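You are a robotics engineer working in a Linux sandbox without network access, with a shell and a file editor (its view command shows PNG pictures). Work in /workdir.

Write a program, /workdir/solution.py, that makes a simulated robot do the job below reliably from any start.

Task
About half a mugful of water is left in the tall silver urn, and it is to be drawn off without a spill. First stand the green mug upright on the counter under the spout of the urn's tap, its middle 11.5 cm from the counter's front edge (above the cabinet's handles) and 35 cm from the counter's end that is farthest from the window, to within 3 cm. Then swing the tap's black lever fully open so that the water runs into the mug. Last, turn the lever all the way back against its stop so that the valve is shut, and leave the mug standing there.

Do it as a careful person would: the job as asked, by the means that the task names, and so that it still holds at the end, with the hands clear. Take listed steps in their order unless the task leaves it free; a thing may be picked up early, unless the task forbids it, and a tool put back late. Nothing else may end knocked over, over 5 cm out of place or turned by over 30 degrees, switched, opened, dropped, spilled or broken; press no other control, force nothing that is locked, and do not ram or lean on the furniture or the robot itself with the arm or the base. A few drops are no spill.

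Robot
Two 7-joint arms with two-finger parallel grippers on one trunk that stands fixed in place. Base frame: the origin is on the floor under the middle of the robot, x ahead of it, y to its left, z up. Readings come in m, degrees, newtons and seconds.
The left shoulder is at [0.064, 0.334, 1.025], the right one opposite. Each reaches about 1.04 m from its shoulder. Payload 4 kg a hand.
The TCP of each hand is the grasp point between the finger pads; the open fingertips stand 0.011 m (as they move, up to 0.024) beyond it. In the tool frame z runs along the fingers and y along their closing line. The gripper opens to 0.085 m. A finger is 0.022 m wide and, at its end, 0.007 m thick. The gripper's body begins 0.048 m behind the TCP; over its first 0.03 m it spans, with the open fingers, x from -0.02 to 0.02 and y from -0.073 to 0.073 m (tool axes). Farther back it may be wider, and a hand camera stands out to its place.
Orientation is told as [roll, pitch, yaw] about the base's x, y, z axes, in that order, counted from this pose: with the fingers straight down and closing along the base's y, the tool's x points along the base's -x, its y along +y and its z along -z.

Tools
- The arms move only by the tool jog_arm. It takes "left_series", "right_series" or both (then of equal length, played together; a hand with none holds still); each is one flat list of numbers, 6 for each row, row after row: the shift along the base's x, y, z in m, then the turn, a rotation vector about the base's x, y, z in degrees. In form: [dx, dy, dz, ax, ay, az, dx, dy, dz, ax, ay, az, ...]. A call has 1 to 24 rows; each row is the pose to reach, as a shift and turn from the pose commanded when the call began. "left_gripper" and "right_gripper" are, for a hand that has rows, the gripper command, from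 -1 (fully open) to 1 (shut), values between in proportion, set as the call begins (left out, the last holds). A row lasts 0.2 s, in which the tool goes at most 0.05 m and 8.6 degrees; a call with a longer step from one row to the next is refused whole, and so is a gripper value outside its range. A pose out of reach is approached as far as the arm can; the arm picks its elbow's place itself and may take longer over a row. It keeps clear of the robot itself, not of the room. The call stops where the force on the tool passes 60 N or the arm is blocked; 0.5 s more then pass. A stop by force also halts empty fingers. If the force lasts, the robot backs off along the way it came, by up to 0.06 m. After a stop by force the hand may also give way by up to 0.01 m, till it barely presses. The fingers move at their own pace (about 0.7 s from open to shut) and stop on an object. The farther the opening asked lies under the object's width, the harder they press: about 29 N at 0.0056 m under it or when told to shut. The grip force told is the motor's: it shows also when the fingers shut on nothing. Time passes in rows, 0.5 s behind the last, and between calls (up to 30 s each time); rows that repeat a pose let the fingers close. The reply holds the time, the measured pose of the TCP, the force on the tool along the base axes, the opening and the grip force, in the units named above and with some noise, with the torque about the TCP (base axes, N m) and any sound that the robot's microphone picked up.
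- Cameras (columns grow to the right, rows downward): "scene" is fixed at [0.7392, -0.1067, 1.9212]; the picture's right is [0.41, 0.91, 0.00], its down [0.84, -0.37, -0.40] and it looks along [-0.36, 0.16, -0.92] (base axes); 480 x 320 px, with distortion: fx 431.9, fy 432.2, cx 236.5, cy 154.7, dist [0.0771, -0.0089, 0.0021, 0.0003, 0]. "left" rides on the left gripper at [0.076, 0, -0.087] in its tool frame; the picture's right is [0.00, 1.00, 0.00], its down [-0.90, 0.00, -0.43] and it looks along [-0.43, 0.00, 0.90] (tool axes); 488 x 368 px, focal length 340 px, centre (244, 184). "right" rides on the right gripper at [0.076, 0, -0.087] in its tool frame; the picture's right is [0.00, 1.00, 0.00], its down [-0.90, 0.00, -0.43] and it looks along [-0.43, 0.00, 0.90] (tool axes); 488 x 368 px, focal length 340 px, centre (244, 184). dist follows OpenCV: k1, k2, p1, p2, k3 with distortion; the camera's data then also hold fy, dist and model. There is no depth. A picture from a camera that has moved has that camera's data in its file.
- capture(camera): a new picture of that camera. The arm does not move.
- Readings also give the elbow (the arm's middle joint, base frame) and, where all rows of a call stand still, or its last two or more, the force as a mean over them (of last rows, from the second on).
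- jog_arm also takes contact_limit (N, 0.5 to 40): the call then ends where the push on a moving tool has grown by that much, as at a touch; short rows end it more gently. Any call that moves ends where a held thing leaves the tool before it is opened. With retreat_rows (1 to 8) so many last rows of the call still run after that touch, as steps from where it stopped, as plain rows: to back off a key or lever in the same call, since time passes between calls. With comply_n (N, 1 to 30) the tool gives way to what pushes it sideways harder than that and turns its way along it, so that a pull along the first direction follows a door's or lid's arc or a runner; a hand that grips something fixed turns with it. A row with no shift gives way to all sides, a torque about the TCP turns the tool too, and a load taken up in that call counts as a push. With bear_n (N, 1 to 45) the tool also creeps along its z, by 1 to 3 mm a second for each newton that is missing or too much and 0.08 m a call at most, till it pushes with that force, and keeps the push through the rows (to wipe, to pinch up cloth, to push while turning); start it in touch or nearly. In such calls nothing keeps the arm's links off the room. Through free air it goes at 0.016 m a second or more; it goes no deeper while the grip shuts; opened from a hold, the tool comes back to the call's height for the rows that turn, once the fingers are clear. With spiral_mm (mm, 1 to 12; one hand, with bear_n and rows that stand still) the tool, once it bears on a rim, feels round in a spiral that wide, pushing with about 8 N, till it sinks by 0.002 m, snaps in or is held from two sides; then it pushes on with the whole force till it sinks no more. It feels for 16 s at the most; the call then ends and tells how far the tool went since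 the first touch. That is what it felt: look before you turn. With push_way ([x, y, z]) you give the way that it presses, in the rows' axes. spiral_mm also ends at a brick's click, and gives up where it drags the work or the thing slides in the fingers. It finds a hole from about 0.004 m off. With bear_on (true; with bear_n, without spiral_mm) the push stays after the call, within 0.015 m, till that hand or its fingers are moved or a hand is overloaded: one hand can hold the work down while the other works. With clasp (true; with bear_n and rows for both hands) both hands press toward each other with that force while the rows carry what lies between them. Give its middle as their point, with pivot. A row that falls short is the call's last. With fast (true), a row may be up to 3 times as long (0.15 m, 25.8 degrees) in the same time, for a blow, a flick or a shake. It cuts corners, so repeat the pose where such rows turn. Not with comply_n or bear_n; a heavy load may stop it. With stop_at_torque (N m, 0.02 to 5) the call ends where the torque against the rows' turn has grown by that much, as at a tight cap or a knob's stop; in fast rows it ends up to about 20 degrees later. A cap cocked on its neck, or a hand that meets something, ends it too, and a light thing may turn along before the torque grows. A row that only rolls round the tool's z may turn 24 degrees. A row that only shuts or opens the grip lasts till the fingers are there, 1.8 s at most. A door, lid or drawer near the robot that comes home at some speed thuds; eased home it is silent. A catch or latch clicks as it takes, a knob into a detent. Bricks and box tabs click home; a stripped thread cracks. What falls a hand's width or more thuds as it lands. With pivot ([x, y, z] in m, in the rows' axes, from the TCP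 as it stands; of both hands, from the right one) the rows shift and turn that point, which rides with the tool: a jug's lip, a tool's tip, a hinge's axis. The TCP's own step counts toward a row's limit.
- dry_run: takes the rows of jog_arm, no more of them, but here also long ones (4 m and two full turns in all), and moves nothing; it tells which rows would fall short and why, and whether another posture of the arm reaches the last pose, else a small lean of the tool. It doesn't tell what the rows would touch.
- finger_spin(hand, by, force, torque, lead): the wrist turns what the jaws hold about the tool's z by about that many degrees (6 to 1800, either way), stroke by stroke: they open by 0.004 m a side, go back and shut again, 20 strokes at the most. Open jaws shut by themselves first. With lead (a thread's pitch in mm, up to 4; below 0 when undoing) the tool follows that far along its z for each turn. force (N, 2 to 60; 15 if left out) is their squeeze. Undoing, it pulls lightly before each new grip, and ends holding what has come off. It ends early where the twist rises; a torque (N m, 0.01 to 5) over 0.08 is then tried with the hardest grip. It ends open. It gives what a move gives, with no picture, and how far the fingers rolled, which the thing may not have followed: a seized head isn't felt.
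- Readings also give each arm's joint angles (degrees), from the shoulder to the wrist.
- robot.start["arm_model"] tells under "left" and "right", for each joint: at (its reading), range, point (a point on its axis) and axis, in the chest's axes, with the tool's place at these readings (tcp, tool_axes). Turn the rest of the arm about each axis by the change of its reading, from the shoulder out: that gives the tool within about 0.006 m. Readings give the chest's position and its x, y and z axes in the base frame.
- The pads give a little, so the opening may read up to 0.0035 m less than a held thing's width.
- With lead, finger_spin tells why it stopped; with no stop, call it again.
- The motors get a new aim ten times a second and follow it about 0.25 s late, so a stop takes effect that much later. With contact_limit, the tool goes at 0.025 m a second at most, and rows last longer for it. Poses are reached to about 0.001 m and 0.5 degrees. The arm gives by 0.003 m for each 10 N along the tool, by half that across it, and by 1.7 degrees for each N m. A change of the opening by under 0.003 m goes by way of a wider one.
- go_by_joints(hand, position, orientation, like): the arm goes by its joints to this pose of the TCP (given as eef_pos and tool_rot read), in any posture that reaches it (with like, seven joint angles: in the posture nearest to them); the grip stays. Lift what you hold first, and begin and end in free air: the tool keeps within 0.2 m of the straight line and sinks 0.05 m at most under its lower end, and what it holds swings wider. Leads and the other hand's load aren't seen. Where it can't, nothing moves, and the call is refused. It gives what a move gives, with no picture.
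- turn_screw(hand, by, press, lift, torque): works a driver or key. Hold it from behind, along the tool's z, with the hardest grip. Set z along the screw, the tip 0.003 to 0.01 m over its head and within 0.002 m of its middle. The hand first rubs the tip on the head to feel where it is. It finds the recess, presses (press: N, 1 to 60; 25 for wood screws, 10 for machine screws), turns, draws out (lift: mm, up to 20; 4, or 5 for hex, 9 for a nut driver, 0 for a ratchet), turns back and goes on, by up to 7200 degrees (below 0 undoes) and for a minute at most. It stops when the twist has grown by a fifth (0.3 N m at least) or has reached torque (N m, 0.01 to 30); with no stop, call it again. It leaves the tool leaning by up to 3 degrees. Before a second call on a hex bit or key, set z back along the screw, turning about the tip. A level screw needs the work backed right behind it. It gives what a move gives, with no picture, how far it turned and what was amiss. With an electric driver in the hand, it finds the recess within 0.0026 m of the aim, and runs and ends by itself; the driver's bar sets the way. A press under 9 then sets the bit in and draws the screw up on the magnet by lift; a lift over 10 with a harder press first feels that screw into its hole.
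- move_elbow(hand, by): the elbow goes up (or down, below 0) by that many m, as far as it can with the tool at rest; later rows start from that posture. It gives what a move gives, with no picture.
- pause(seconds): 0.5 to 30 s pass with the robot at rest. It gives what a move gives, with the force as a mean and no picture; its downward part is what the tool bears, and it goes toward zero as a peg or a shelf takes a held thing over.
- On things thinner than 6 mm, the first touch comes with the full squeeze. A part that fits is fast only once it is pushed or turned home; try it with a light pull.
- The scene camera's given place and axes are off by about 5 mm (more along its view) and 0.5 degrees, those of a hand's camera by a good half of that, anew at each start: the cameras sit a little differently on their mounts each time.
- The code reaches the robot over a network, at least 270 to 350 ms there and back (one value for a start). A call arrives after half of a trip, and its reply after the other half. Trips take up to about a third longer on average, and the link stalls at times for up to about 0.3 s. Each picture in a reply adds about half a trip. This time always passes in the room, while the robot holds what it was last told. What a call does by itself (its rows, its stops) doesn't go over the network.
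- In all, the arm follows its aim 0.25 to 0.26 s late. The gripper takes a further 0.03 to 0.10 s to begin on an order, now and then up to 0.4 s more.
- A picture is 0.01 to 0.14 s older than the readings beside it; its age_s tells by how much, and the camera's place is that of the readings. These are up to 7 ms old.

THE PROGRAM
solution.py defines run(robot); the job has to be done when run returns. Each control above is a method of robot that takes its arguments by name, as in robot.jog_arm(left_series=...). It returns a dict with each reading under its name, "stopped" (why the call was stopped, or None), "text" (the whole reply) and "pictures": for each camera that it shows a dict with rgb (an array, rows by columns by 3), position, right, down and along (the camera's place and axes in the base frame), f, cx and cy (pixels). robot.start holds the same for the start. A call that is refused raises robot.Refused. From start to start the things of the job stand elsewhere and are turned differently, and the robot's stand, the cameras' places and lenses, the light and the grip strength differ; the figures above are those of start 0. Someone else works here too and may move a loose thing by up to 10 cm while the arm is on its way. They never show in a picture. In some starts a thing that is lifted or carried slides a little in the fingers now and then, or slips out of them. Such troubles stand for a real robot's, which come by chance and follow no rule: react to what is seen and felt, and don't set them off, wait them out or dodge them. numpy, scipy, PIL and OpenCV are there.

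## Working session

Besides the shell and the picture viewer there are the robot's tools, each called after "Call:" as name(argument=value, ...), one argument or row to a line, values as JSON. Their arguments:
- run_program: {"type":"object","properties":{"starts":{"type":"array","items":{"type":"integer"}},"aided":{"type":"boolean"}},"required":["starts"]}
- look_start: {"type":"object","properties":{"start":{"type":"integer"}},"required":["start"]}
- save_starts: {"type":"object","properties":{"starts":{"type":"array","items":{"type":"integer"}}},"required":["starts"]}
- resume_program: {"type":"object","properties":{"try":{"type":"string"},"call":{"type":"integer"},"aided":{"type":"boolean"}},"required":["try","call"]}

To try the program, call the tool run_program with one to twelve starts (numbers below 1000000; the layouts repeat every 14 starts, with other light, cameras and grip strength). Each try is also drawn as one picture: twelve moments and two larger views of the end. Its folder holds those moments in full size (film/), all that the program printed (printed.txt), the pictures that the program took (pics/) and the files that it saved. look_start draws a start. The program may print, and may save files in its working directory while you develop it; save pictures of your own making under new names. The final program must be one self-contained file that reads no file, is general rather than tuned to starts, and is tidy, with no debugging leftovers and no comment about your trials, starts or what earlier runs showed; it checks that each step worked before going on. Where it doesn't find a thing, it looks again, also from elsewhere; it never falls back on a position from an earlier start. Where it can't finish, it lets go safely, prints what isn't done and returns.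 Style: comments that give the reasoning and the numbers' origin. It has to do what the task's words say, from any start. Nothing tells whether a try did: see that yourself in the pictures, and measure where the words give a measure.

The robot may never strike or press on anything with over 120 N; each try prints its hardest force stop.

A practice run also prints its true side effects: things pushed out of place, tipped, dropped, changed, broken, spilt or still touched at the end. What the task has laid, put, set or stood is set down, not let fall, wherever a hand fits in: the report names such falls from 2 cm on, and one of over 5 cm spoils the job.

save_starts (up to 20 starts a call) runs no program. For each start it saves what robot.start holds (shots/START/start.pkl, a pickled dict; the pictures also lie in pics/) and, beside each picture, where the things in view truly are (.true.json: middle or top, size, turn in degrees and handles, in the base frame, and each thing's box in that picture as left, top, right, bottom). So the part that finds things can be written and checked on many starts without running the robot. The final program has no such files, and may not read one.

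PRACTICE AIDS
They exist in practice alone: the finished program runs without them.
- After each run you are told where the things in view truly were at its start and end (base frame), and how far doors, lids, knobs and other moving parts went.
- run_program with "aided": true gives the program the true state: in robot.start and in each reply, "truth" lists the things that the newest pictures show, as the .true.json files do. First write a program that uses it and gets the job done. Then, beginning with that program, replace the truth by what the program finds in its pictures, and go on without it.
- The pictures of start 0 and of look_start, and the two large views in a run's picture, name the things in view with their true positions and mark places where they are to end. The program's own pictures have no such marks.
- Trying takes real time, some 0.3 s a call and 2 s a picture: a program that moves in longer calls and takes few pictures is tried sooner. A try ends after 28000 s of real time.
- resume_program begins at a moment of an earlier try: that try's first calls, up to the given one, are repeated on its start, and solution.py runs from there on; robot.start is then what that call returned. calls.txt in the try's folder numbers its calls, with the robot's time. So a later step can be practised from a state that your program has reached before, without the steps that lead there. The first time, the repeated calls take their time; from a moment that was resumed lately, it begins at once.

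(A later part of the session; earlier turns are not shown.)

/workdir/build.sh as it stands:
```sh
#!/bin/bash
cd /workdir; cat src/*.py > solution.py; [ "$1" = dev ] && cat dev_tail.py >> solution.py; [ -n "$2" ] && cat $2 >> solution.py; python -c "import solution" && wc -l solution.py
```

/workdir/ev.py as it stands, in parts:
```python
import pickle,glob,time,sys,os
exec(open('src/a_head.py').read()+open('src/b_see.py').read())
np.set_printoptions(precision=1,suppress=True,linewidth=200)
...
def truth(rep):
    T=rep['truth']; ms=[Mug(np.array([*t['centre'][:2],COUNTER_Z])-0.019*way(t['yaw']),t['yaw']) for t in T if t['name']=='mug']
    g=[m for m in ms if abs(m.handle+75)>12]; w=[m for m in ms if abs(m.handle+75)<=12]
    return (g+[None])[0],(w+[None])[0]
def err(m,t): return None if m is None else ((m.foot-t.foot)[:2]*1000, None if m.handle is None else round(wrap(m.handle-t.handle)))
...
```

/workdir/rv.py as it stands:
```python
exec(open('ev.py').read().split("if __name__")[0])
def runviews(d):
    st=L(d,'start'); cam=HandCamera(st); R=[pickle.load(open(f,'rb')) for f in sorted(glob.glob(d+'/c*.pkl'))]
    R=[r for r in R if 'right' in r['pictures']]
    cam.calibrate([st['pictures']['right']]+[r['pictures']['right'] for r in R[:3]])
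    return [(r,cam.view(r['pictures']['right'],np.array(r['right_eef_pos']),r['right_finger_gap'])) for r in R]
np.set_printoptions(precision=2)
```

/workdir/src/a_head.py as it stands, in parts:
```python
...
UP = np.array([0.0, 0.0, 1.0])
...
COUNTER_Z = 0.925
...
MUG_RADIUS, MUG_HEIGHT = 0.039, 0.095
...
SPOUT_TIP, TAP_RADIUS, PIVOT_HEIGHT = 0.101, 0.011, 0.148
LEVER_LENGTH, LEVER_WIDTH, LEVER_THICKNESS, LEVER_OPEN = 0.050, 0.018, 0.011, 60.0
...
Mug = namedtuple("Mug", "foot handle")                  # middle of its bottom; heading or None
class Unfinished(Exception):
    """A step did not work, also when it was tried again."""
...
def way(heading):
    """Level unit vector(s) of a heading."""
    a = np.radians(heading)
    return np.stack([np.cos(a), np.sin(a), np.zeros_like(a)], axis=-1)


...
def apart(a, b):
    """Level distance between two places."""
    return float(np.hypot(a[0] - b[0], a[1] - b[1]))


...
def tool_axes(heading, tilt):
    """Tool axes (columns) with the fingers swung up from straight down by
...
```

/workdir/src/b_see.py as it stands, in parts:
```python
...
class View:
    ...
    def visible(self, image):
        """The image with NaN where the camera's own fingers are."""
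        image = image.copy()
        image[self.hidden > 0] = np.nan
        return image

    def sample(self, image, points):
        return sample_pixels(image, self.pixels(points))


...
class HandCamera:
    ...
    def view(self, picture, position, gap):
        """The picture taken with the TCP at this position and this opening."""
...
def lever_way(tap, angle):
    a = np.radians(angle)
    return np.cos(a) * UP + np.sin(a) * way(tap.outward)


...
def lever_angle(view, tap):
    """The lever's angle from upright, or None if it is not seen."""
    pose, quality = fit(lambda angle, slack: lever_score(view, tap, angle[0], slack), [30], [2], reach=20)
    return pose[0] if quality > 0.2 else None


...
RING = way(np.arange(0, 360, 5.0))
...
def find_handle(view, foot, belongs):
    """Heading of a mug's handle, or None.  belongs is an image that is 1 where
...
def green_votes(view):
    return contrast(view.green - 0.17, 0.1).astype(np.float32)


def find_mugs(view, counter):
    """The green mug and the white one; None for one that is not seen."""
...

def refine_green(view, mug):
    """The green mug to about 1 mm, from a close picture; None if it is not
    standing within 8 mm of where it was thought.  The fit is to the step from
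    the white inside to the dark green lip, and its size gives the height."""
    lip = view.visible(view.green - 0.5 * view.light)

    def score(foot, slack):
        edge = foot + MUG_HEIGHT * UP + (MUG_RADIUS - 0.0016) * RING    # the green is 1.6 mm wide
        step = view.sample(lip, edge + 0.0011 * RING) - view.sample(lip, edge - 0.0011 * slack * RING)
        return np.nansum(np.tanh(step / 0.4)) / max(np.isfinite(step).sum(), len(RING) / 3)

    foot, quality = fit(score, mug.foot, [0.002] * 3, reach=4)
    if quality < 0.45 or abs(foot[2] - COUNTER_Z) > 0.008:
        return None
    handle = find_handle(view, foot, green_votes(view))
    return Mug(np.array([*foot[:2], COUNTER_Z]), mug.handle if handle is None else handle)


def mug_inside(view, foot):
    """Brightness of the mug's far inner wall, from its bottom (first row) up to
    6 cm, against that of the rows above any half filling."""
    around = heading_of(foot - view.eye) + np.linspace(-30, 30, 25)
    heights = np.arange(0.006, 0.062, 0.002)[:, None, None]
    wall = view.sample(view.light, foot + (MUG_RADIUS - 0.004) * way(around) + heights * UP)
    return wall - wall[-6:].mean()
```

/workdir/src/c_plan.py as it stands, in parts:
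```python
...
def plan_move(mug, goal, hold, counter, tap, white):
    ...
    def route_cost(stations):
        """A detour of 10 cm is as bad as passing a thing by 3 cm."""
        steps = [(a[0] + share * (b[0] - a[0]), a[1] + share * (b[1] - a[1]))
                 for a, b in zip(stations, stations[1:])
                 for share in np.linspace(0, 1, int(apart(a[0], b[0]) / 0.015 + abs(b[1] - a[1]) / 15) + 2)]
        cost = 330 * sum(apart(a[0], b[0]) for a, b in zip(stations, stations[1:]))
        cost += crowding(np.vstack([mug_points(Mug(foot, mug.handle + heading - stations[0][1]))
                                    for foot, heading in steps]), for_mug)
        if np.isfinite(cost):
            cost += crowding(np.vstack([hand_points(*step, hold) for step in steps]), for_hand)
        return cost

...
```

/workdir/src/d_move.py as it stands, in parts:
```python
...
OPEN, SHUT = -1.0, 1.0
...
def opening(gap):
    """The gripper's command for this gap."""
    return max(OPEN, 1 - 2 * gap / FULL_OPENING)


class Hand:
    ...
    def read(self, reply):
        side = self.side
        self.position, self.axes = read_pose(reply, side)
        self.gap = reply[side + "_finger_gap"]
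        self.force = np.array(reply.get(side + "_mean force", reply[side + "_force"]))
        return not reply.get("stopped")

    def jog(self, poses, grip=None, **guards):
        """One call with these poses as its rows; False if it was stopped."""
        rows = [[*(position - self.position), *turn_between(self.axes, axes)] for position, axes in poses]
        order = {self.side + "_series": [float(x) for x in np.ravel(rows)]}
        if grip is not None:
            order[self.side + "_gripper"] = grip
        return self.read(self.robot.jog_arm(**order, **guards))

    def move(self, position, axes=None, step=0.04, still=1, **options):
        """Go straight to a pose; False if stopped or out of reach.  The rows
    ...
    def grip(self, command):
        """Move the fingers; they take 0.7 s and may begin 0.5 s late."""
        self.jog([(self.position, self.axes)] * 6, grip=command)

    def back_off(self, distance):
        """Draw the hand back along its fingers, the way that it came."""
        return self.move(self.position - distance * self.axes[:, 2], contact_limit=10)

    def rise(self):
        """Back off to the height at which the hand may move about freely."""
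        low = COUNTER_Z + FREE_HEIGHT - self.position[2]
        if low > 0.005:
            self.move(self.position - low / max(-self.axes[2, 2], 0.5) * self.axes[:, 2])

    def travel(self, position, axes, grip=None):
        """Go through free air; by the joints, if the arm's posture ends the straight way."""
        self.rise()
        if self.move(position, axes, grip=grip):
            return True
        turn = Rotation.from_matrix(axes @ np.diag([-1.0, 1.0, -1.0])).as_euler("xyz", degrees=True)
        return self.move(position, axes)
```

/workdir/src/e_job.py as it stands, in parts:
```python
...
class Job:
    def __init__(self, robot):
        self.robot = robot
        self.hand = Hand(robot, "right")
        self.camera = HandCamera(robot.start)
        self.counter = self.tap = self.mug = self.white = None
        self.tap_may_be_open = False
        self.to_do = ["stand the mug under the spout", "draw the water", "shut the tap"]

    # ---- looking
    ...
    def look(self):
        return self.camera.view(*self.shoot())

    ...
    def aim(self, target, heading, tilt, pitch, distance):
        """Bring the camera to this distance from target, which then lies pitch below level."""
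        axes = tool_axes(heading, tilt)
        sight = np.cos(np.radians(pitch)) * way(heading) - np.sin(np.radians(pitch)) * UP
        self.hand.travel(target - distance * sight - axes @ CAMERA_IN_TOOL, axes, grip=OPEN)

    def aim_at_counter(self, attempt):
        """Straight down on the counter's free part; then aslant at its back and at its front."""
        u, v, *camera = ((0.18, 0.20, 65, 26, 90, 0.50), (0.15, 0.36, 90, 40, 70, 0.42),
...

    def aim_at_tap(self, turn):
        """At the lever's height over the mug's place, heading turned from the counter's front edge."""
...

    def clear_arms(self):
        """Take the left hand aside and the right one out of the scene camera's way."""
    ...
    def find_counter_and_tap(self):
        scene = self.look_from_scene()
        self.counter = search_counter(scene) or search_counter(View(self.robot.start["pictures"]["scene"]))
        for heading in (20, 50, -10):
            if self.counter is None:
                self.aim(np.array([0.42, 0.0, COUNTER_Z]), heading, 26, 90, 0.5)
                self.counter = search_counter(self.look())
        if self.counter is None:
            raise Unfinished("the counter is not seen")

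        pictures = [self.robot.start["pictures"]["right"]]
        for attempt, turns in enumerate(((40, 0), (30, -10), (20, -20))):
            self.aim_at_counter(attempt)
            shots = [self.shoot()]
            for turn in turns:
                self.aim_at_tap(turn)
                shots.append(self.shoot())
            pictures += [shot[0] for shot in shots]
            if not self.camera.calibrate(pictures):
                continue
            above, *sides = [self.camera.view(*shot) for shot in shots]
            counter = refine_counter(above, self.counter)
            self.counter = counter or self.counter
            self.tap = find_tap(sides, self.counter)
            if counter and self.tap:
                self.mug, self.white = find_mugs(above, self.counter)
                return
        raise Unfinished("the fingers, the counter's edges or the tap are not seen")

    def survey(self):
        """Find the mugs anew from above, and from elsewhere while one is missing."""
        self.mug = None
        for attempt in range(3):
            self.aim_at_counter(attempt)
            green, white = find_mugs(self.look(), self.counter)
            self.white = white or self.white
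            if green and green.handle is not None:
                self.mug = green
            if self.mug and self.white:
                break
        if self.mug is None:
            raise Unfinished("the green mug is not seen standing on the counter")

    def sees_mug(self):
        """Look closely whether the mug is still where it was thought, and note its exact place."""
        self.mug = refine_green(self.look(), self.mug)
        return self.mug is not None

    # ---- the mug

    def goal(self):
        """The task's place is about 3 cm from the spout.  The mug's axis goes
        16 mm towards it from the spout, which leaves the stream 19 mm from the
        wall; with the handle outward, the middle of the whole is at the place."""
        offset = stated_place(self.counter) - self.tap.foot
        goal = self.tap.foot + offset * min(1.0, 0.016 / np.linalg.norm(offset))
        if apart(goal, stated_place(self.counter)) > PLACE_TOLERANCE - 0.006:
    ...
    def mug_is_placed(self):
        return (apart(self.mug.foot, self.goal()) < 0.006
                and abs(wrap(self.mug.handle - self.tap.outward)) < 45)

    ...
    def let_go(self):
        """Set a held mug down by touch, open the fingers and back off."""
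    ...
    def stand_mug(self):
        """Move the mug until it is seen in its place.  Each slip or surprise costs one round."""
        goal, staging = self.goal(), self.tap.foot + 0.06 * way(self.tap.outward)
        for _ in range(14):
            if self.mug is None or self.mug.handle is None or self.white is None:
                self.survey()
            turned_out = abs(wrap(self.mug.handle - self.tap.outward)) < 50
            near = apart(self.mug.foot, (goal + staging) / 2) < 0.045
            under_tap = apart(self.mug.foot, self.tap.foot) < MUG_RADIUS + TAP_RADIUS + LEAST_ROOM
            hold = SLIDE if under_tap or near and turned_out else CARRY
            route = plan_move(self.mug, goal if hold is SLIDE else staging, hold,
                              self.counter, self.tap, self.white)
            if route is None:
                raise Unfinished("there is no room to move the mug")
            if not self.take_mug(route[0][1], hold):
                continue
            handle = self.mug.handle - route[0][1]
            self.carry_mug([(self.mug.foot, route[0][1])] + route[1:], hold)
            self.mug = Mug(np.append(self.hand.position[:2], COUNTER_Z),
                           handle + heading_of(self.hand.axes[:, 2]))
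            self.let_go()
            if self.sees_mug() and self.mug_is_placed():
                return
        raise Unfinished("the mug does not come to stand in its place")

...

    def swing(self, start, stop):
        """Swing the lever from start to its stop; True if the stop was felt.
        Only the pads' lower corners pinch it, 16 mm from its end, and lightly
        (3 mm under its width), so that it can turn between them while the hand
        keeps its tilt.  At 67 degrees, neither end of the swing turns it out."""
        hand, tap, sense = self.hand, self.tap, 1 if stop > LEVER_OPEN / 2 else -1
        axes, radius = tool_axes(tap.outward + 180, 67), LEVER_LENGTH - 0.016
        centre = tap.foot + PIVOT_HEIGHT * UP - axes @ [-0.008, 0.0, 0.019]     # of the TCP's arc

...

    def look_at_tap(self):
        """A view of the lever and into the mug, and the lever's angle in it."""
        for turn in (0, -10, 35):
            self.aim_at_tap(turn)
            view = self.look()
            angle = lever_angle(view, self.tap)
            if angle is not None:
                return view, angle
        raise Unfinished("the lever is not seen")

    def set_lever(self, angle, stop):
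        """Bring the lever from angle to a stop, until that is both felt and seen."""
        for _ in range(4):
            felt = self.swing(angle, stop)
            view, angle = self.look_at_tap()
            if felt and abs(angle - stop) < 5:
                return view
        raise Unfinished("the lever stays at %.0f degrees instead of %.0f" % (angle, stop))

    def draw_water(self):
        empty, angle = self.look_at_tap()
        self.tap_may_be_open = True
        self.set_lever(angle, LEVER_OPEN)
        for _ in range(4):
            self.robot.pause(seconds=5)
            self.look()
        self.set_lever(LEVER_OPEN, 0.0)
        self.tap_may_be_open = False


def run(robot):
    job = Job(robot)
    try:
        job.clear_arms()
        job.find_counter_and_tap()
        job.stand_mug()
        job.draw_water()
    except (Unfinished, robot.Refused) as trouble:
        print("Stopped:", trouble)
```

```bash
cd /workdir; python - <<'E'
s=open('src/b_see.py').read()
i=s.index('def refine_green'); j=s.index('def mug_inside')
s=s[:i]+'''def refine_green(view, mug):
    """The green mug to about 1 mm, from a close picture; None if it is not
    standing within 1 cm of where it was thought.  The fit is to the step from
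    the white inside to the green lip, whose radius seems to grow with blur."""
    lip = view.visible(view.green - 0.5 * view.light)

    def score(pose, slack):
        edge = np.append(pose[:2], COUNTER_Z + MUG_HEIGHT) + pose[2] * RING
        step = view.sample(lip, edge + 0.0011 * RING) - view.sample(lip, edge - 0.0011 * slack * RING)
        return np.nansum(np.tanh(step / 0.4)) / max(np.isfinite(step).sum(), len(RING) / 3)

    pose, quality = fit(score, [*mug.foot[:2], MUG_RADIUS - 0.001], [0.002, 0.002, 0.0003], reach=4)
    if quality < 0.4:                               # true rims score over 0.55, others under 0.3
        return None
    foot = np.append(pose[:2], COUNTER_Z)
    handle = find_handle(view, foot, green_votes(view))
    return Mug(foot, mug.handle if handle is None else handle)


'''+s[j:]
open('src/b_see.py','w').write(s)
E
cat > t.py <<'E'
exec(open('rv.py').read())
np.set_printoptions(precision=1)
_fit=fit; Q=[]
def fit(*a,**k):
    r=_fit(*a,**k); Q.append(r); return r
for d in sorted(glob.glob('runs/009*')):
    print(d); k=0; RV=runviews(d)
    for r,v in RV:
        if 'sees_mug' in r['who'] or 'draw_w' in r['who'] and (k:=k+1)<3:
            G=truth(r)[0]
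            m=refine_green(v,G._replace(foot=G.foot+[0.004,0.004,0])); p,q=Q[-1]
            wrong=max((refine_green(v,G._replace(foot=G.foot+0.022*way(h))),Q[-1][1])[1] for h in range(0,360,90))
            print('  %-22s d %.2f'%(r['who'][:22],np.linalg.norm(v.eye-G.foot-0.095*UP)),err(m,G),'r %.1f q %.2f wrong %.2f'%(p[2]*1000,q,wrong))
    RV=[(r,v) for r,v in RV if 'draw_water' in r['who']]
    m=refine_green(RV[0][1],truth(RV[0][0])[0])
    e=mug_inside(RV[0][1],m.foot); p=e; o=[]
    for r,v in RV[1:]:
        w=mug_inside(v,m.foot); o.append('%.2f/%.2f'%((w-e)[:4].mean(),np.abs(w-p).max())); p=w
    print(*o)
E
python t.py | sed 's/array//'
```

```text
runs/009_start0
  sees_mug/take_mug/stan d 0.21 (([-0.2, -1.8]), -1) r 38.1 q 0.84 wrong 0.04
  sees_mug/take_mug/stan d 0.15 (([-0.7, -1.3]), -1) r 38.1 q 0.87 wrong 0.07
  sees_mug/take_mug/stan d 0.09 (([-0.2, -0.3]), 0) r 36.7 q 0.93 wrong 0.12
  sees_mug/stand_mug     d 0.16 (([-1. , -0.3]), 0) r 37.9 q 0.88 wrong 0.08
  sees_mug/take_mug/stan d 0.25 (([-1. , -0.5]), 0) r 38.7 q 0.77 wrong 0.10
  sees_mug/take_mug/stan d 0.16 (([-0.8, -0.3]), 0) r 38.1 q 0.84 wrong 0.09
  sees_mug/take_mug/stan d 0.10 (([-0.5,  0. ]), 0) r 37.5 q 0.86 wrong 0.14
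  sees_mug/stand_mug     d 0.16 (([-1.2,  0. ]), 0) r 38.2 q 0.73 wrong 0.15
  look_at_tap/draw_water d 0.28 (([-1. , -0.3]), 0) r 38.4 q 0.68 wrong 0.10
  look_at_tap/set_lever/ d 0.28 (([-1.2, -1.3]), 0) r 38.7 q 0.61 wrong 0.09
0.28/0.66 0.24/0.64 0.29/0.51 0.28/0.07 0.29/0.03 0.30/0.06 0.29/0.05 0.27/0.08 0.28/0.07
runs/009_start3
  sees_mug/take_mug/stan d 0.21 (([-0.5, -1. ]), -1) r 38.4 q 0.83 wrong 0.05
  sees_mug/take_mug/stan d 0.16 (([-0.5, -1.5]), -1) r 38.1 q 0.92 wrong 0.06
  sees_mug/take_mug/stan d 0.10 (([ 0.2, -1.8]), 0) r 38.5 q 0.97 wrong 0.10
  sees_mug/stand_mug     d 0.16 (([-1.2,  0.3]), 0) r 38.0 q 0.91 wrong 0.08
  sees_mug/take_mug/stan d 0.25 (([-0.8,  0.5]), 0) r 38.7 q 0.81 wrong 0.10
  sees_mug/take_mug/stan d 0.17 (([-1.2,  0.5]), 0) r 38.2 q 0.89 wrong 0.09
  sees_mug/take_mug/stan d 0.11 (([-2.,  0.]), 0) r 38.2 q 0.91 wrong 0.11
  sees_mug/stand_mug     d 0.17 (([-0.3,  0. ]), 0) r 38.1 q 0.78 wrong 0.11
  look_at_tap/draw_water d 0.29 (([1.2, 0. ]), 0) r 38.7 q 0.68 wrong 0.11
  look_at_tap/set_lever/ d 0.29 (([0.8, 0.3]), 0) r 38.5 q 0.64 wrong 0.12
0.40/1.37 0.42/0.70 0.40/0.15 0.39/0.03 0.39/0.06 0.38/0.06 0.37/0.15 0.37/0.09
runs/009_start6
  sees_mug/take_mug/stan d 0.21 (([ 0.5, -1.3]), -1) r 38.7 q 0.76 wrong 0.03
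  sees_mug/take_mug/stan d 0.15 (([ 0., -1.]), -1) r 37.9 q 0.89 wrong 0.03
  sees_mug/take_mug/stan d 0.09 (([ 0. , -1.5]), 0) r 38.2 q 0.97 wrong 0.03
  sees_mug/stand_mug     d 0.15 (([-1.8,  0. ]), 0) r 38.0 q 0.89 wrong 0.07
  sees_mug/take_mug/stan d 0.25 (([-1. ,  0.3]), 0) r 38.7 q 0.80 wrong 0.08
  sees_mug/take_mug/stan d 0.16 (([-1.,  0.]), 0) r 38.4 q 0.85 wrong 0.08
  sees_mug/take_mug/stan d 0.10 (([-1.8,  0. ]), 0) r 38.2 q 0.83 wrong 0.13
  sees_mug/stand_mug     d 0.16 (([-0.5,  0.3]), 0) r 38.3 q 0.76 wrong 0.15
  look_at_tap/draw_water d 0.28 (([ 0. , -0.5]), 2) r 39.0 q 0.65 wrong 0.11
  look_at_tap/set_lever/ d 0.29 (([-0.2,  0.8]), 2) r 39.0 q 0.63 wrong 0.08
0.21/0.75 0.28/0.82 0.27/0.64 0.28/0.09 0.28/0.07 0.28/0.06 0.28/0.06 0.30/0.15 0.30/0.19
runs/009_start9
  sees_mug/take_mug/stan d 0.21 (([-0.2, -0.8]), -1) r 38.7 q 0.70 wrong 0.01
  sees_mug/take_mug/stan d 0.15 (([-0.5, -1. ]), -1) r 38.1 q 0.79 wrong 0.04
  sees_mug/take_mug/stan d 0.10 (([-0.2, -0.5]), 0) r 37.3 q 0.93 wrong 0.08
  sees_mug/stand_mug     d 0.16 (([-0.5, -0.3]), 1) r 38.1 q 0.80 wrong 0.08
  sees_mug/take_mug/stan d 0.25 (([1., 0.]), 1) r 39.1 q 0.67 wrong 0.09
  sees_mug/take_mug/stan d 0.17 (([0.5, 0. ]), 1) r 38.4 q 0.81 wrong 0.06
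  sees_mug/take_mug/stan d 0.11 (([-1.2, -0.5]), 0) r 38.7 q 0.73 wrong 0.12
  sees_mug/stand_mug     d 0.17 (([-0.2,  0.3]), 0) r 38.8 q 0.62 wrong 0.09
  look_at_tap/draw_water d 0.29 (([ 0.5, -0.3]), 0) r 39.3 q 0.61 wrong 0.08
  look_at_tap/set_lever/ d 0.29 (([0.5, 0. ]), 0) r 39.1 q 0.61 wrong 0.10
0.23/0.73 0.37/0.84 0.34/0.59 0.35/0.08
```

```bash
cd /workdir; python - <<'E'
s=open('src/b_see.py').read()
s=s.replace("if quality < 0.4:                               # true rims score over 0.55, others under 0.3","if quality < 0.35:                              # the rim scores over 0.6, a near miss under 0.2")
open('src/b_see.py','w').write(s)
s=open('src/d_move.py').read()
i=s.index("    def travel")
s=s[:i]+'''    def travel(self, position, axes):
        """Go to a pose through the free air over the mugs, with open fingers."""
        self.rise()
        return self.move(position, axes, grip=OPEN)


'''
open('src/d_move.py','w').write(s)
s=open('src/c_plan.py').read()
s=s.replace("""                                    for foot, heading in steps]), for_mug)""","""                                    for foot, heading in steps[1:]]), for_mug)""")
open('src/c_plan.py','w').write(s)

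s=open('src/e_job.py').read()
s=s.replace(", axes, grip=OPEN)",", axes)")
s=s.replace('''        self.counter = self.tap = self.mug = self.white = None
        self.tap_may_be_open = False
        self.to_do = ["stand the mug under the spout", "draw the water", "shut the tap"]
''','''        self.counter = self.tap = self.mug = self.white = self.dry_inside = None
        self.lever = 0.0                            # its angle as last seen
        self.water_drawn, self.tap_shut = False, True
''')
i=s.index("    def survey"); j=s.index("    # ---- the mug")
s=s[:i]+'''    def note_mugs(self, view):
        green, white = find_mugs(view, self.counter)
        self.white = white or self.white
        if green and green.handle is not None:
            self.mug = green

    def survey(self):
        """Find the mugs anew from above, and from elsewhere while one is missing."""
        self.mug = None
        for attempt in range(3):
            self.aim_at_counter(attempt)
            self.note_mugs(self.look())
            if self.mug and self.white:
                return
        if self.mug is None:
            raise Unfinished("the green mug is not seen standing on the counter")

    def sees_mug(self, view=None):
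        """Whether the mug is still where it was thought; its exact place is noted."""
        self.mug = self.mug and refine_green(view or self.look(), self.mug)
        return self.mug is not None

'''+s[j:]
s=s.replace("self.mug, self.white = find_mugs(above, self.counter)","self.note_mugs(above)")
s=s.replace('''        return (apart(self.mug.foot, self.goal()) < 0.006
''','''        return (self.mug is not None and apart(self.mug.foot, self.goal()) < 0.007
''')
s=s.replace("if self.mug is None or self.mug.handle is None or self.white is None:","if self.mug is None or self.white is None:")
i=s.index("    def swing")
s=s[:i]+'''    def look_at_tap(self):
        """A view of the lever and into the mug; the lever's angle is noted."""
        for turn in (0, -10, 35):
            self.aim_at_tap(turn)
            view = self.look()
            angle = lever_angle(view, self.tap)
            if angle is not None:
                self.lever = angle
                return view
        raise Unfinished("the lever is not seen")

    def swing(self, stop):
        """Swing the lever to its open or shut stop; True if that was felt.
        Only the pads' lower corners pinch it, 16 mm from its end, and lightly
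        (3 mm under its width), so that it can turn between them while the hand
        keeps its tilt.  At 67 degrees, neither end of the swing turns it out."""
        hand, tap, sense = self.hand, self.tap, 1 if stop == LEVER_OPEN else -1
        axes, radius = tool_axes(tap.outward + 180, 67), LEVER_LENGTH - 0.016
        centre = tap.foot + PIVOT_HEIGHT * UP - axes @ [-0.008, 0.0, 0.019]     # of the TCP's arc

        def at(angle):
            return centre + radius * lever_way(tap, angle)

        if not hand.travel(at(self.lever) - 0.06 * axes[:, 2], axes):
            return False
        if sense > 0 and not (self.sees_mug() and self.mug_is_placed()):
            return False                            # the last look before water runs
        felt = False
        if hand.move(at(self.lever), axes, contact_limit=6):
            self.tap_shut = False
            hand.grip(opening(LEVER_WIDTH - 0.003))
            if abs(hand.gap - LEVER_WIDTH) < 0.0025:
                angles = np.arange(self.lever, stop - 5 * sense, 3 * sense)
                if len(angles):
                    hand.jog([(at(angle), axes) for angle in angles], contact_limit=12)
                felt = self.press_home(centre, sense)
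            hand.grip(OPEN)
        hand.back_off(0.05)
        return felt

    def press_home(self, centre, sense):
        """The lever runs at 3 N: go on round the arc in short steps until it
        holds 7 N.  It is let go under that load, so it cannot spring back."""
        hand = self.hand
        for _ in range(10):
            arm = hand.position - centre
            angle = np.degrees(np.arctan2(arm @ way(self.tap.outward), arm[2]))
            onward = sense * lever_way(self.tap, angle + 90)
            hand.move(hand.position + 0.0015 * onward, still=3)
            if -hand.force @ onward > 7:
                return True
        return False

    def draw_water(self):
        """Open the tap and watch until the urn is empty.  It ends early, without
        the water drawn, if the mug is not in its place."""
        view = self.look_at_tap()
        if not (self.sees_mug(view) and self.mug_is_placed()):
            return
        if self.dry_inside is None:
            self.dry_inside = mug_inside(view, self.mug.foot)
        for _ in range(4):
            felt = self.swing(LEVER_OPEN)
            if not self.mug_is_placed():
                return
            view = self.look_at_tap()
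            if felt and self.lever > LEVER_OPEN - 5:    # the picture tells the angle to 3 degrees
                break
        else:
            raise Unfinished("the lever does not open beyond %.0f degrees" % self.lever)

        # A stream changes the brightness in the mug by over 0.5 from one picture to
        # the next, and grain by under 0.15.  Water lightens its dark bottom by 0.3.
        foot, calm = self.mug.foot, 0
        inside = mug_inside(view, foot)
        for _ in range(15):
            self.robot.pause(seconds=5)
            view = self.look()
            if not (self.sees_mug(view) and self.mug_is_placed()):
                return
            before, inside = inside, mug_inside(view, foot)
            calm = calm + 1 if np.abs(inside - before).max() < 0.25 else 0
            if calm >= 2 and (inside - self.dry_inside)[:4].mean() > 0.1:
                self.water_drawn = True
                return
        raise Unfinished("the water is not seen to have run out into the mug")

    def shut_tap(self):
        for _ in range(5):
            if self.tap_shut:
                return
            felt = self.swing(0.0)
            self.look_at_tap()
            self.tap_shut = felt and self.lever < 4
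        if not self.tap_shut:
            raise Unfinished("the lever is not felt and seen against its stop")

    # ---- the whole

    def work(self):
        self.clear_arms()
        self.find_counter_and_tap()
        for _ in range(3):
            self.stand_mug()
            if not self.water_drawn:
                self.draw_water()
            self.shut_tap()
            if self.water_drawn and self.sees_mug() and self.mug_is_placed():
                return
        raise Unfinished("the mug does not stay in its place")

    def give_up(self, trouble):
        """Let go, shut the tap if that can be done, and tell what is left."""
        try:
            self.let_go()
            self.shut_tap()
            self.hand.rise()
        except (Unfinished, self.robot.Refused) as further:
            trouble = "%s; %s" % (trouble, further)
        placed = self.mug is not None and self.water_drawn and self.mug_is_placed()
        steps = (("mug under the spout", placed), ("water drawn", self.water_drawn), ("tap shut", self.tap_shut))
        print("Stopped: %s.  Not done: %s." % (trouble, ", ".join(step for step, done in steps if not done)))


def run(robot):
    job = Job(robot)
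    try:
        job.work()
    except (Unfinished, robot.Refused) as trouble:
        job.give_up(trouble)
    else:
        print("Done: the water is in the green mug under the spout, and the tap is shut.")
'''
open('src/e_job.py','w').write(s)
E
./build.sh dev
```

```text
1045 solution.py
```

Call:
run_program(
  starts=[1,2,4,5,7,8,9,10,11,12,13,14],
  aided=true,
)

```text
start 1: the program ran to its end; ended at 200 s after 91 calls; force stops 0; side effects: none; picture: runs/014_start1/film.png
truly, at the start (base frame, m): mug middle [0.555, 0.182, 0.972], turned -115.0 degrees; tea counter top [0.53, 0.106, 0.925], turned -135.0 degrees; urn tap lever middle [0.554, -0.154, 1.098], turned to 0.0 degrees (shut 0.0, open 60.0); mug middle [0.384, 0.074, 0.972], turned -75.0 degrees; urn heat dial middle [0.62, -0.119, 0.976], turned to 180.0 degrees (shut 180.0, open 0.0); urn middle [0.681, -0.214, 1.2], turned -115.0 degrees
truly, at the end (base frame, m): mug middle [0.523, -0.133, 0.972], turned 155.0 degrees; tea counter top [0.53, 0.106, 0.925], turned -135.0 degrees; urn tap lever middle [0.553, -0.155, 1.098], turned to 0.0 degrees (shut 0.0, open 60.0); mug middle [0.384, 0.074, 0.972], turned -75.0 degrees; urn heat dial middle [0.62, -0.12, 0.976], turned to 180.0 degrees (shut 180.0, open 0.0); urn middle [0.681, -0.214, 1.2], turned -115.0 degrees; urn cord middle [0.811, 0.088, 0.945]; urn lid middle [0.704, -0.225, 1.492], turned -115.0 degrees
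truly, parts that move: urn tap lever turns from 0 (shut) to 60 (open) degrees: 0 at the start, 0 to 60 on the way, 0 at the end; urn heat dial turns from 180 (shut) to 0 (open) degrees: 180 at the start, 180 to 180 on the way, 180 at the end; wooden cabinet drawer slides from 0 (shut) to 475 (open) mm: 0 at the start, 0 to 0 on the way, 0 at the end
Done: the water is in the green mug under the spout, and the tap is shut.

start 2: the program ran to its end; ended at 211 s after 100 calls; force stops 0; side effects: none; picture: runs/014_start2/film.png
truly, at the start (base frame, m): mug middle [0.478, 0.134, 0.972], turned -115.0 degrees; tea counter top [0.566, 0.071, 0.925], turned -135.0 degrees; urn tap lever middle [0.589, -0.19, 1.098], turned to 0.0 degrees (shut 0.0, open 60.0); mug middle [0.338, -0.043, 0.972], turned -75.0 degrees
truly, at the end (base frame, m): mug middle [0.562, -0.166, 0.972], turned 153.0 degrees; tea counter top [0.566, 0.071, 0.925], turned -135.0 degrees; urn tap lever middle [0.589, -0.189, 1.098], turned to 0.0 degrees (shut 0.0, open 60.0); mug middle [0.338, -0.043, 0.972], turned -75.0 degrees; urn heat dial middle [0.656, -0.154, 0.976], turned to 180.0 degrees (shut 180.0, open 0.0); urn middle [0.716, -0.249, 1.2], turned -115.0 degrees; wooden cabinet drawer middle [0.636, -0.064, 0.794], slid to 0.0 (shut 0.0, open 0.475); urn cord middle [0.847, 0.053, 0.945]; urn lid middle [0.739, -0.26, 1.492], turned -115.0 degrees
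truly, parts that move: urn tap lever turns from 0 (shut) to 60 (open) degrees: 0 at the start, 0 to 60 on the way, 0 at the end; urn heat dial turns from 180 (shut) to 0 (open) degrees: 180 at the start, 180 to 180 on the way, 180 at the end; wooden cabinet drawer slides from 0 (shut) to 475 (open) mm: 0 at the start, 0 to 0 on the way, 0 at the end
Done: the water is in the green mug under the spout, and the tap is shut.

start 4: the program ran to its end; ended at 198 s after 92 calls; force stops 0; side effects: none; picture: runs/014_start4/film.png
truly, at the start (base frame, m): mug middle [0.536, 0.118, 0.972], turned -115.0 degrees; tea counter top [0.601, 0.035, 0.925], turned -135.0 degrees; urn tap lever middle [0.624, -0.225, 1.098], turned to 0.0 degrees (shut 0.0, open 60.0); mug middle [0.458, -0.048, 0.972], turned -75.0 degrees
truly, at the end (base frame, m): mug middle [0.599, -0.205, 0.972], turned 154.0 degrees; tea counter top [0.601, 0.035, 0.925], turned -135.0 degrees; urn tap lever middle [0.624, -0.226, 1.098], turned to -0.0 degrees (shut 0.0, open 60.0); mug middle [0.458, -0.048, 0.972], turned -75.0 degrees; urn heat dial middle [0.69, -0.19, 0.976], turned to 180.0 degrees (shut 180.0, open 0.0); urn middle [0.752, -0.285, 1.2], turned -115.0 degrees; urn cord middle [0.882, 0.018, 0.945]; urn lid middle [0.775, -0.295, 1.492], turned -115.0 degrees
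truly, parts that move: urn tap lever turns from 0 (shut) to 60 (open) degrees: 0 at the start, 0 to 60 on the way, -0 at the end; urn heat dial turns from 180 (shut) to 0 (open) degrees: 180 at the start, 180 to 180 on the way, 180 at the end; wooden cabinet drawer slides from 0 (shut) to 475 (open) mm: 0 at the start, 0 to 0 on the way, 0 at the end
Done: the water is in the green mug under the spout, and the tap is shut.

start 5: the program ran to its end; ended at 45 s after 20 calls; force stops 0; side effects: none; picture: runs/014_start5/film.png
truly, at the start (base frame, m): mug middle [0.475, 0.194, 0.972], turned -115.0 degrees; tea counter top [0.53, 0.106, 0.925], turned -135.0 degrees; urn tap lever middle [0.554, -0.154, 1.098], turned to 0.0 degrees (shut 0.0, open 60.0); mug middle [0.385, 0.025, 0.972], turned -75.0 degrees; urn heat dial middle [0.62, -0.119, 0.976], turned to 180.0 degrees (shut 180.0, open 0.0); urn middle [0.681, -0.214, 1.2], turned -115.0 degrees; urn lid middle [0.704, -0.225, 1.492], turned -115.0 degrees
truly, at the end (base frame, m): mug middle [0.451, 0.127, 0.972], turned -115.0 degrees; tea counter top [0.53, 0.106, 0.925], turned -135.0 degrees; urn tap lever middle [0.554, -0.154, 1.098], turned to 0.0 degrees (shut 0.0, open 60.0); mug middle [0.385, 0.025, 0.972], turned -75.0 degrees; urn lid middle [0.704, -0.225, 1.492], turned -115.0 degrees; urn heat dial middle [0.62, -0.119, 0.976], turned to 180.0 degrees (shut 180.0, open 0.0)
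truly, parts that move: urn tap lever turns from 0 (shut) to 60 (open) degrees: 0 at the start, 0 to 0 on the way, 0 at the end; urn heat dial turns from 180 (shut) to 0 (open) degrees: 180 at the start, 180 to 180 on the way, 180 at the end; wooden cabinet drawer slides from 0 (shut) to 475 (open) mm: 0 at the start, 0 to 0 on the way, 0 at the end
Stopped: there is no room to move the mug.  Not done: mug under the spout, water drawn.

start 7: the program ran to its end; ended at 194 s after 88 calls; force stops 0; side effects: none; picture: runs/014_start7/film.png
truly, at the start (base frame, m): mug middle [0.576, 0.137, 0.972], turned -115.0 degrees; tea counter top [0.566, 0.071, 0.925], turned -135.0 degrees; urn tap lever middle [0.589, -0.19, 1.098], turned to 0.0 degrees (shut 0.0, open 60.0); mug middle [0.447, -0.037, 0.972], turned -75.0 degrees; urn heat dial middle [0.655, -0.155, 0.976], turned to 180.0 degrees (shut 180.0, open 0.0)
truly, at the end (base frame, m): mug middle [0.561, -0.171, 0.972], turned 159.0 degrees; tea counter top [0.566, 0.071, 0.925], turned -135.0 degrees; urn tap lever middle [0.589, -0.19, 1.098], turned to -0.0 degrees (shut 0.0, open 60.0); mug middle [0.447, -0.037, 0.972], turned -75.0 degrees; urn heat dial middle [0.655, -0.155, 0.976], turned to 180.0 degrees (shut 180.0, open 0.0); urn middle [0.716, -0.249, 1.2], turned -115.0 degrees; urn cord middle [0.847, 0.053, 0.945]; urn lid middle [0.739, -0.26, 1.492], turned -115.0 degrees
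truly, parts that move: urn tap lever turns from 0 (shut) to 60 (open) degrees: 0 at the start, 0 to 60 on the way, -0 at the end; urn heat dial turns from 180 (shut) to 0 (open) degrees: 180 at the start, 180 to 180 on the way, 180 at the end; wooden cabinet drawer slides from 0 (shut) to 475 (open) mm: 0 at the start, 0 to 0 on the way, 0 at the end
Done: the water is in the green mug under the spout, and the tap is shut.

start 8: the program ran to its end; ended at 183 s after 83 calls; force stops 0; side effects: none; picture: runs/014_start8/film.png
truly, at the start (base frame, m): mug middle [0.564, 0.176, 0.972], turned -115.0 degrees; tea counter top [0.53, 0.106, 0.925], turned -135.0 degrees; urn tap lever middle [0.554, -0.154, 1.098], turned to 0.0 degrees (shut 0.0, open 60.0); mug middle [0.389, 0.079, 0.972], turned -75.0 degrees; urn heat dial middle [0.62, -0.119, 0.976], turned to 180.0 degrees (shut 180.0, open 0.0); urn middle [0.681, -0.214, 1.2], turned -115.0 degrees; urn lid middle [0.704, -0.225, 1.492], turned -115.0 degrees
truly, at the end (base frame, m): mug middle [0.526, -0.137, 0.972], turned 156.0 degrees; tea counter top [0.53, 0.106, 0.925], turned -135.0 degrees; urn tap lever middle [0.553, -0.155, 1.098], turned to 0.0 degrees (shut 0.0, open 60.0); mug middle [0.389, 0.079, 0.972], turned -75.0 degrees; urn heat dial middle [0.62, -0.12, 0.976], turned to 180.0 degrees (shut 180.0, open 0.0); urn middle [0.681, -0.214, 1.2], turned -115.0 degrees; urn cord middle [0.811, 0.088, 0.945]; urn lid middle [0.704, -0.225, 1.492], turned -115.0 degrees
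truly, parts that move: urn tap lever turns from 0 (shut) to 60 (open) degrees: 0 at the start, 0 to 60 on the way, 0 at the end; urn heat dial turns from 180 (shut) to 0 (open) degrees: 180 at the start, 180 to 180 on the way, 180 at the end; wooden cabinet drawer slides from 0 (shut) to 475 (open) mm: 0 at the start, 0 to 0 on the way, 0 at the end
Done: the water is in the green mug under the spout, and the tap is shut.

start 9: the program ran to its end; ended at 186 s after 81 calls; force stops 0; side effects: none; picture: runs/014_start9/film.png
truly, at the start (base frame, m): mug middle [0.571, 0.159, 0.972], turned -115.0 degrees; tea counter top [0.566, 0.071, 0.925], turned -135.0 degrees; urn tap lever middle [0.589, -0.19, 1.098], turned to 0.0 degrees (shut 0.0, open 60.0); mug middle [0.457, -0.047, 0.972], turned -75.0 degrees; urn heat dial middle [0.655, -0.155, 0.976], turned to 180.0 degrees (shut 180.0, open 0.0)
truly, at the end (base frame, m): mug middle [0.564, -0.173, 0.972], turned 161.0 degrees; tea counter top [0.566, 0.071, 0.925], turned -135.0 degrees; urn tap lever middle [0.589, -0.19, 1.098], turned to 0.0 degrees (shut 0.0, open 60.0); mug middle [0.457, -0.047, 0.972], turned -75.0 degrees; urn heat dial middle [0.655, -0.155, 0.976], turned to 180.0 degrees (shut 180.0, open 0.0); urn middle [0.716, -0.249, 1.2], turned -115.0 degrees; urn cord middle [0.847, 0.053, 0.945]; urn lid middle [0.739, -0.26, 1.492], turned -115.0 degrees
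truly, parts that move: urn tap lever turns from 0 (shut) to 60 (open) degrees: 0 at the start, 0 to 60 on the way, 0 at the end; urn heat dial turns from 180 (shut) to 0 (open) degrees: 180 at the start, 180 to 180 on the way, 180 at the end; wooden cabinet drawer slides from 0 (shut) to 475 (open) mm: 0 at the start, 0 to 0 on the way, 0 at the end
Done: the water is in the green mug under the spout, and the tap is shut.

start 10: the program ran to its end; ended at 213 s after 100 calls; force stops 0; side effects: none; picture: runs/014_start10/film.png
truly, at the start (base frame, m): mug middle [0.593, 0.107, 0.972], turned -115.0 degrees; tea counter top [0.53, 0.106, 0.925], turned -135.0 degrees; urn tap lever middle [0.554, -0.154, 1.098], turned to 0.0 degrees (shut 0.0, open 60.0); mug middle [0.415, -0.005, 0.972], turned -75.0 degrees; urn heat dial middle [0.62, -0.119, 0.976], turned to 180.0 degrees (shut 180.0, open 0.0); urn middle [0.681, -0.214, 1.2], turned -115.0 degrees
truly, at the end (base frame, m): mug middle [0.526, -0.136, 0.972], turned 159.0 degrees; tea counter top [0.53, 0.106, 0.925], turned -135.0 degrees; urn tap lever middle [0.553, -0.155, 1.098], turned to 0.0 degrees (shut 0.0, open 60.0); mug middle [0.415, -0.005, 0.972], turned -75.0 degrees; urn heat dial middle [0.62, -0.12, 0.976], turned to 180.0 degrees (shut 180.0, open 0.0); urn middle [0.681, -0.214, 1.2], turned -115.0 degrees; urn cord middle [0.811, 0.088, 0.945]; urn lid middle [0.704, -0.225, 1.492], turned -115.0 degrees
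truly, parts that move: urn tap lever turns from 0 (shut) to 60 (open) degrees: 0 at the start, 0 to 60 on the way, 0 at the end; urn heat dial turns from 180 (shut) to 0 (open) degrees: 180 at the start, 180 to 180 on the way, 180 at the end; wooden cabinet drawer slides from 0 (shut) to 475 (open) mm: 0 at the start, 0 to 0 on the way, 0 at the end
Done: the water is in the green mug under the spout, and the tap is shut.

start 11: the program ran to its end; ended at 218 s after 102 calls; force stops 0; side effects: none; picture: runs/014_start11/film.png
truly, at the start (base frame, m): mug middle [0.476, 0.09, 0.972], turned -115.0 degrees; tea counter top [0.566, 0.071, 0.925], turned -135.0 degrees; urn tap lever middle [0.589, -0.19, 1.098], turned to 0.0 degrees (shut 0.0, open 60.0); mug middle [0.348, -0.033, 0.972], turned -75.0 degrees; urn heat dial middle [0.655, -0.155, 0.976], turned to 180.0 degrees (shut 180.0, open 0.0)
truly, at the end (base frame, m): mug middle [0.563, -0.17, 0.972], turned 157.0 degrees; tea counter top [0.566, 0.071, 0.925], turned -135.0 degrees; urn tap lever middle [0.589, -0.19, 1.098], turned to -0.0 degrees (shut 0.0, open 60.0); mug middle [0.348, -0.033, 0.972], turned -75.0 degrees; urn heat dial middle [0.655, -0.155, 0.976], turned to 180.0 degrees (shut 180.0, open 0.0); urn middle [0.716, -0.249, 1.2], turned -115.0 degrees; urn cord middle [0.847, 0.053, 0.945]; urn lid middle [0.739, -0.26, 1.492], turned -115.0 degrees
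truly, parts that move: urn tap lever turns from 0 (shut) to 60 (open) degrees: 0 at the start, 0 to 60 on the way, -0 at the end; urn heat dial turns from 180 (shut) to 0 (open) degrees: 180 at the start, 180 to 180 on the way, 180 at the end; wooden cabinet drawer slides from 0 (shut) to 475 (open) mm: 0 at the start, 0 to 0 on the way, 0 at the end
Done: the water is in the green mug under the spout, and the tap is shut.

start 12: the program ran to its end; ended at 196 s after 88 calls; force stops 0; side effects: none; picture: runs/014_start12/film.png
truly, at the start (base frame, m): mug middle [0.59, 0.231, 0.972], turned -115.0 degrees; tea counter top [0.601, 0.106, 0.925], turned -135.0 degrees; urn tap lever middle [0.624, -0.154, 1.098], turned to 0.0 degrees (shut 0.0, open 60.0); mug middle [0.393, 0.012, 0.972], turned -75.0 degrees; urn heat dial middle [0.691, -0.119, 0.976], turned to 180.0 degrees (shut 180.0, open 0.0)
truly, at the end (base frame, m): mug middle [0.598, -0.134, 0.972], turned 153.0 degrees; tea counter top [0.601, 0.106, 0.925], turned -135.0 degrees; urn tap lever middle [0.624, -0.155, 1.098], turned to 0.0 degrees (shut 0.0, open 60.0); mug middle [0.393, 0.012, 0.972], turned -75.0 degrees; urn heat dial middle [0.69, -0.12, 0.976], turned to 180.0 degrees (shut 180.0, open 0.0); urn middle [0.751, -0.214, 1.2], turned -115.0 degrees; urn cord middle [0.882, 0.088, 0.945]; urn lid middle [0.775, -0.225, 1.492], turned -115.0 degrees
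truly, parts that move: urn tap lever turns from 0 (shut) to 60 (open) degrees: 0 at the start, 0 to 60 on the way, 0 at the end; urn heat dial turns from 180 (shut) to 0 (open) degrees: 180 at the start, 180 to 180 on the way, 180 at the end; wooden cabinet drawer slides from 0 (shut) to 475 (open) mm: 0 at the start, 0 to 0 on the way, 0 at the end
Done: the water is in the green mug under the spout, and the tap is shut.

start 13: the program ran to its end; ended at 192 s after 88 calls; force stops 0; side effects: none; picture: runs/014_start13/film.png
truly, at the start (base frame, m): mug middle [0.538, 0.151, 0.972], turned -115.0 degrees; tea counter top [0.566, 0.071, 0.925], turned -135.0 degrees; urn tap lever middle [0.589, -0.19, 1.098], turned to 0.0 degrees (shut 0.0, open 60.0); mug middle [0.432, -0.021, 0.972], turned -75.0 degrees; urn heat dial middle [0.655, -0.155, 0.976], turned to 180.0 degrees (shut 180.0, open 0.0)
truly, at the end (base frame, m): mug middle [0.563, -0.169, 0.972], turned 157.0 degrees; tea counter top [0.566, 0.071, 0.925], turned -135.0 degrees; urn tap lever middle [0.589, -0.19, 1.098], turned to 0.1 degrees (shut 0.0, open 60.0); mug middle [0.432, -0.021, 0.972], turned -75.0 degrees; urn heat dial middle [0.655, -0.155, 0.976], turned to 180.0 degrees (shut 180.0, open 0.0); urn middle [0.716, -0.249, 1.2], turned -115.0 degrees; urn cord middle [0.847, 0.053, 0.945]; urn lid middle [0.739, -0.26, 1.492], turned -115.0 degrees
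truly, parts that move: urn tap lever turns from 0 (shut) to 60 (open) degrees: 0 at the start, 0 to 60 on the way, 0.1 at the end; urn heat dial turns from 180 (shut) to 0 (open) degrees: 180 at the start, 180 to 180 on the way, 180 at the end; wooden cabinet drawer slides from 0 (shut) to 475 (open) mm: 0 at the start, 0 to 0 on the way, 0 at the end
Done: the water is in the green mug under the spout, and the tap is shut.

start 14: the program ran to its end; ended at 220 s after 99 calls; force stops 0; side effects: none; picture: runs/014_start14/film.png
truly, at the start (base frame, m): mug middle [0.487, 0.146, 0.972], turned -115.0 degrees; tea counter top [0.53, 0.035, 0.925], turned -135.0 degrees; urn tap lever middle [0.554, -0.225, 1.098], turned to 0.0 degrees (shut 0.0, open 60.0); mug middle [0.386, 0.005, 0.972], turned -75.0 degrees; urn heat dial middle [0.62, -0.19, 0.976], turned to 180.0 degrees (shut 180.0, open 0.0)
truly, at the end (base frame, m): mug middle [0.522, -0.204, 0.972], turned 156.0 degrees; tea counter top [0.53, 0.035, 0.925], turned -135.0 degrees; urn tap lever middle [0.553, -0.225, 1.098], turned to 0.0 degrees (shut 0.0, open 60.0); mug middle [0.386, 0.005, 0.972], turned -75.0 degrees; urn heat dial middle [0.619, -0.19, 0.976], turned to 180.0 degrees (shut 180.0, open 0.0); urn middle [0.681, -0.284, 1.2], turned -115.0 degrees; urn cord middle [0.811, 0.018, 0.945]; urn lid middle [0.704, -0.295, 1.492], turned -115.0 degrees
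truly, parts that move: urn tap lever turns from 0 (shut) to 60 (open) degrees: 0 at the start, 0 to 60 on the way, 0 at the end; urn heat dial turns from 180 (shut) to 0 (open) degrees: 180 at the start, 180 to 180 on the way, 180 at the end; wooden cabinet drawer slides from 0 (shut) to 475 (open) mm: 0 at the start, 0 to 0 on the way, 0 at the end
Done: the water is in the green mug under the spout, and the tap is shut.
```

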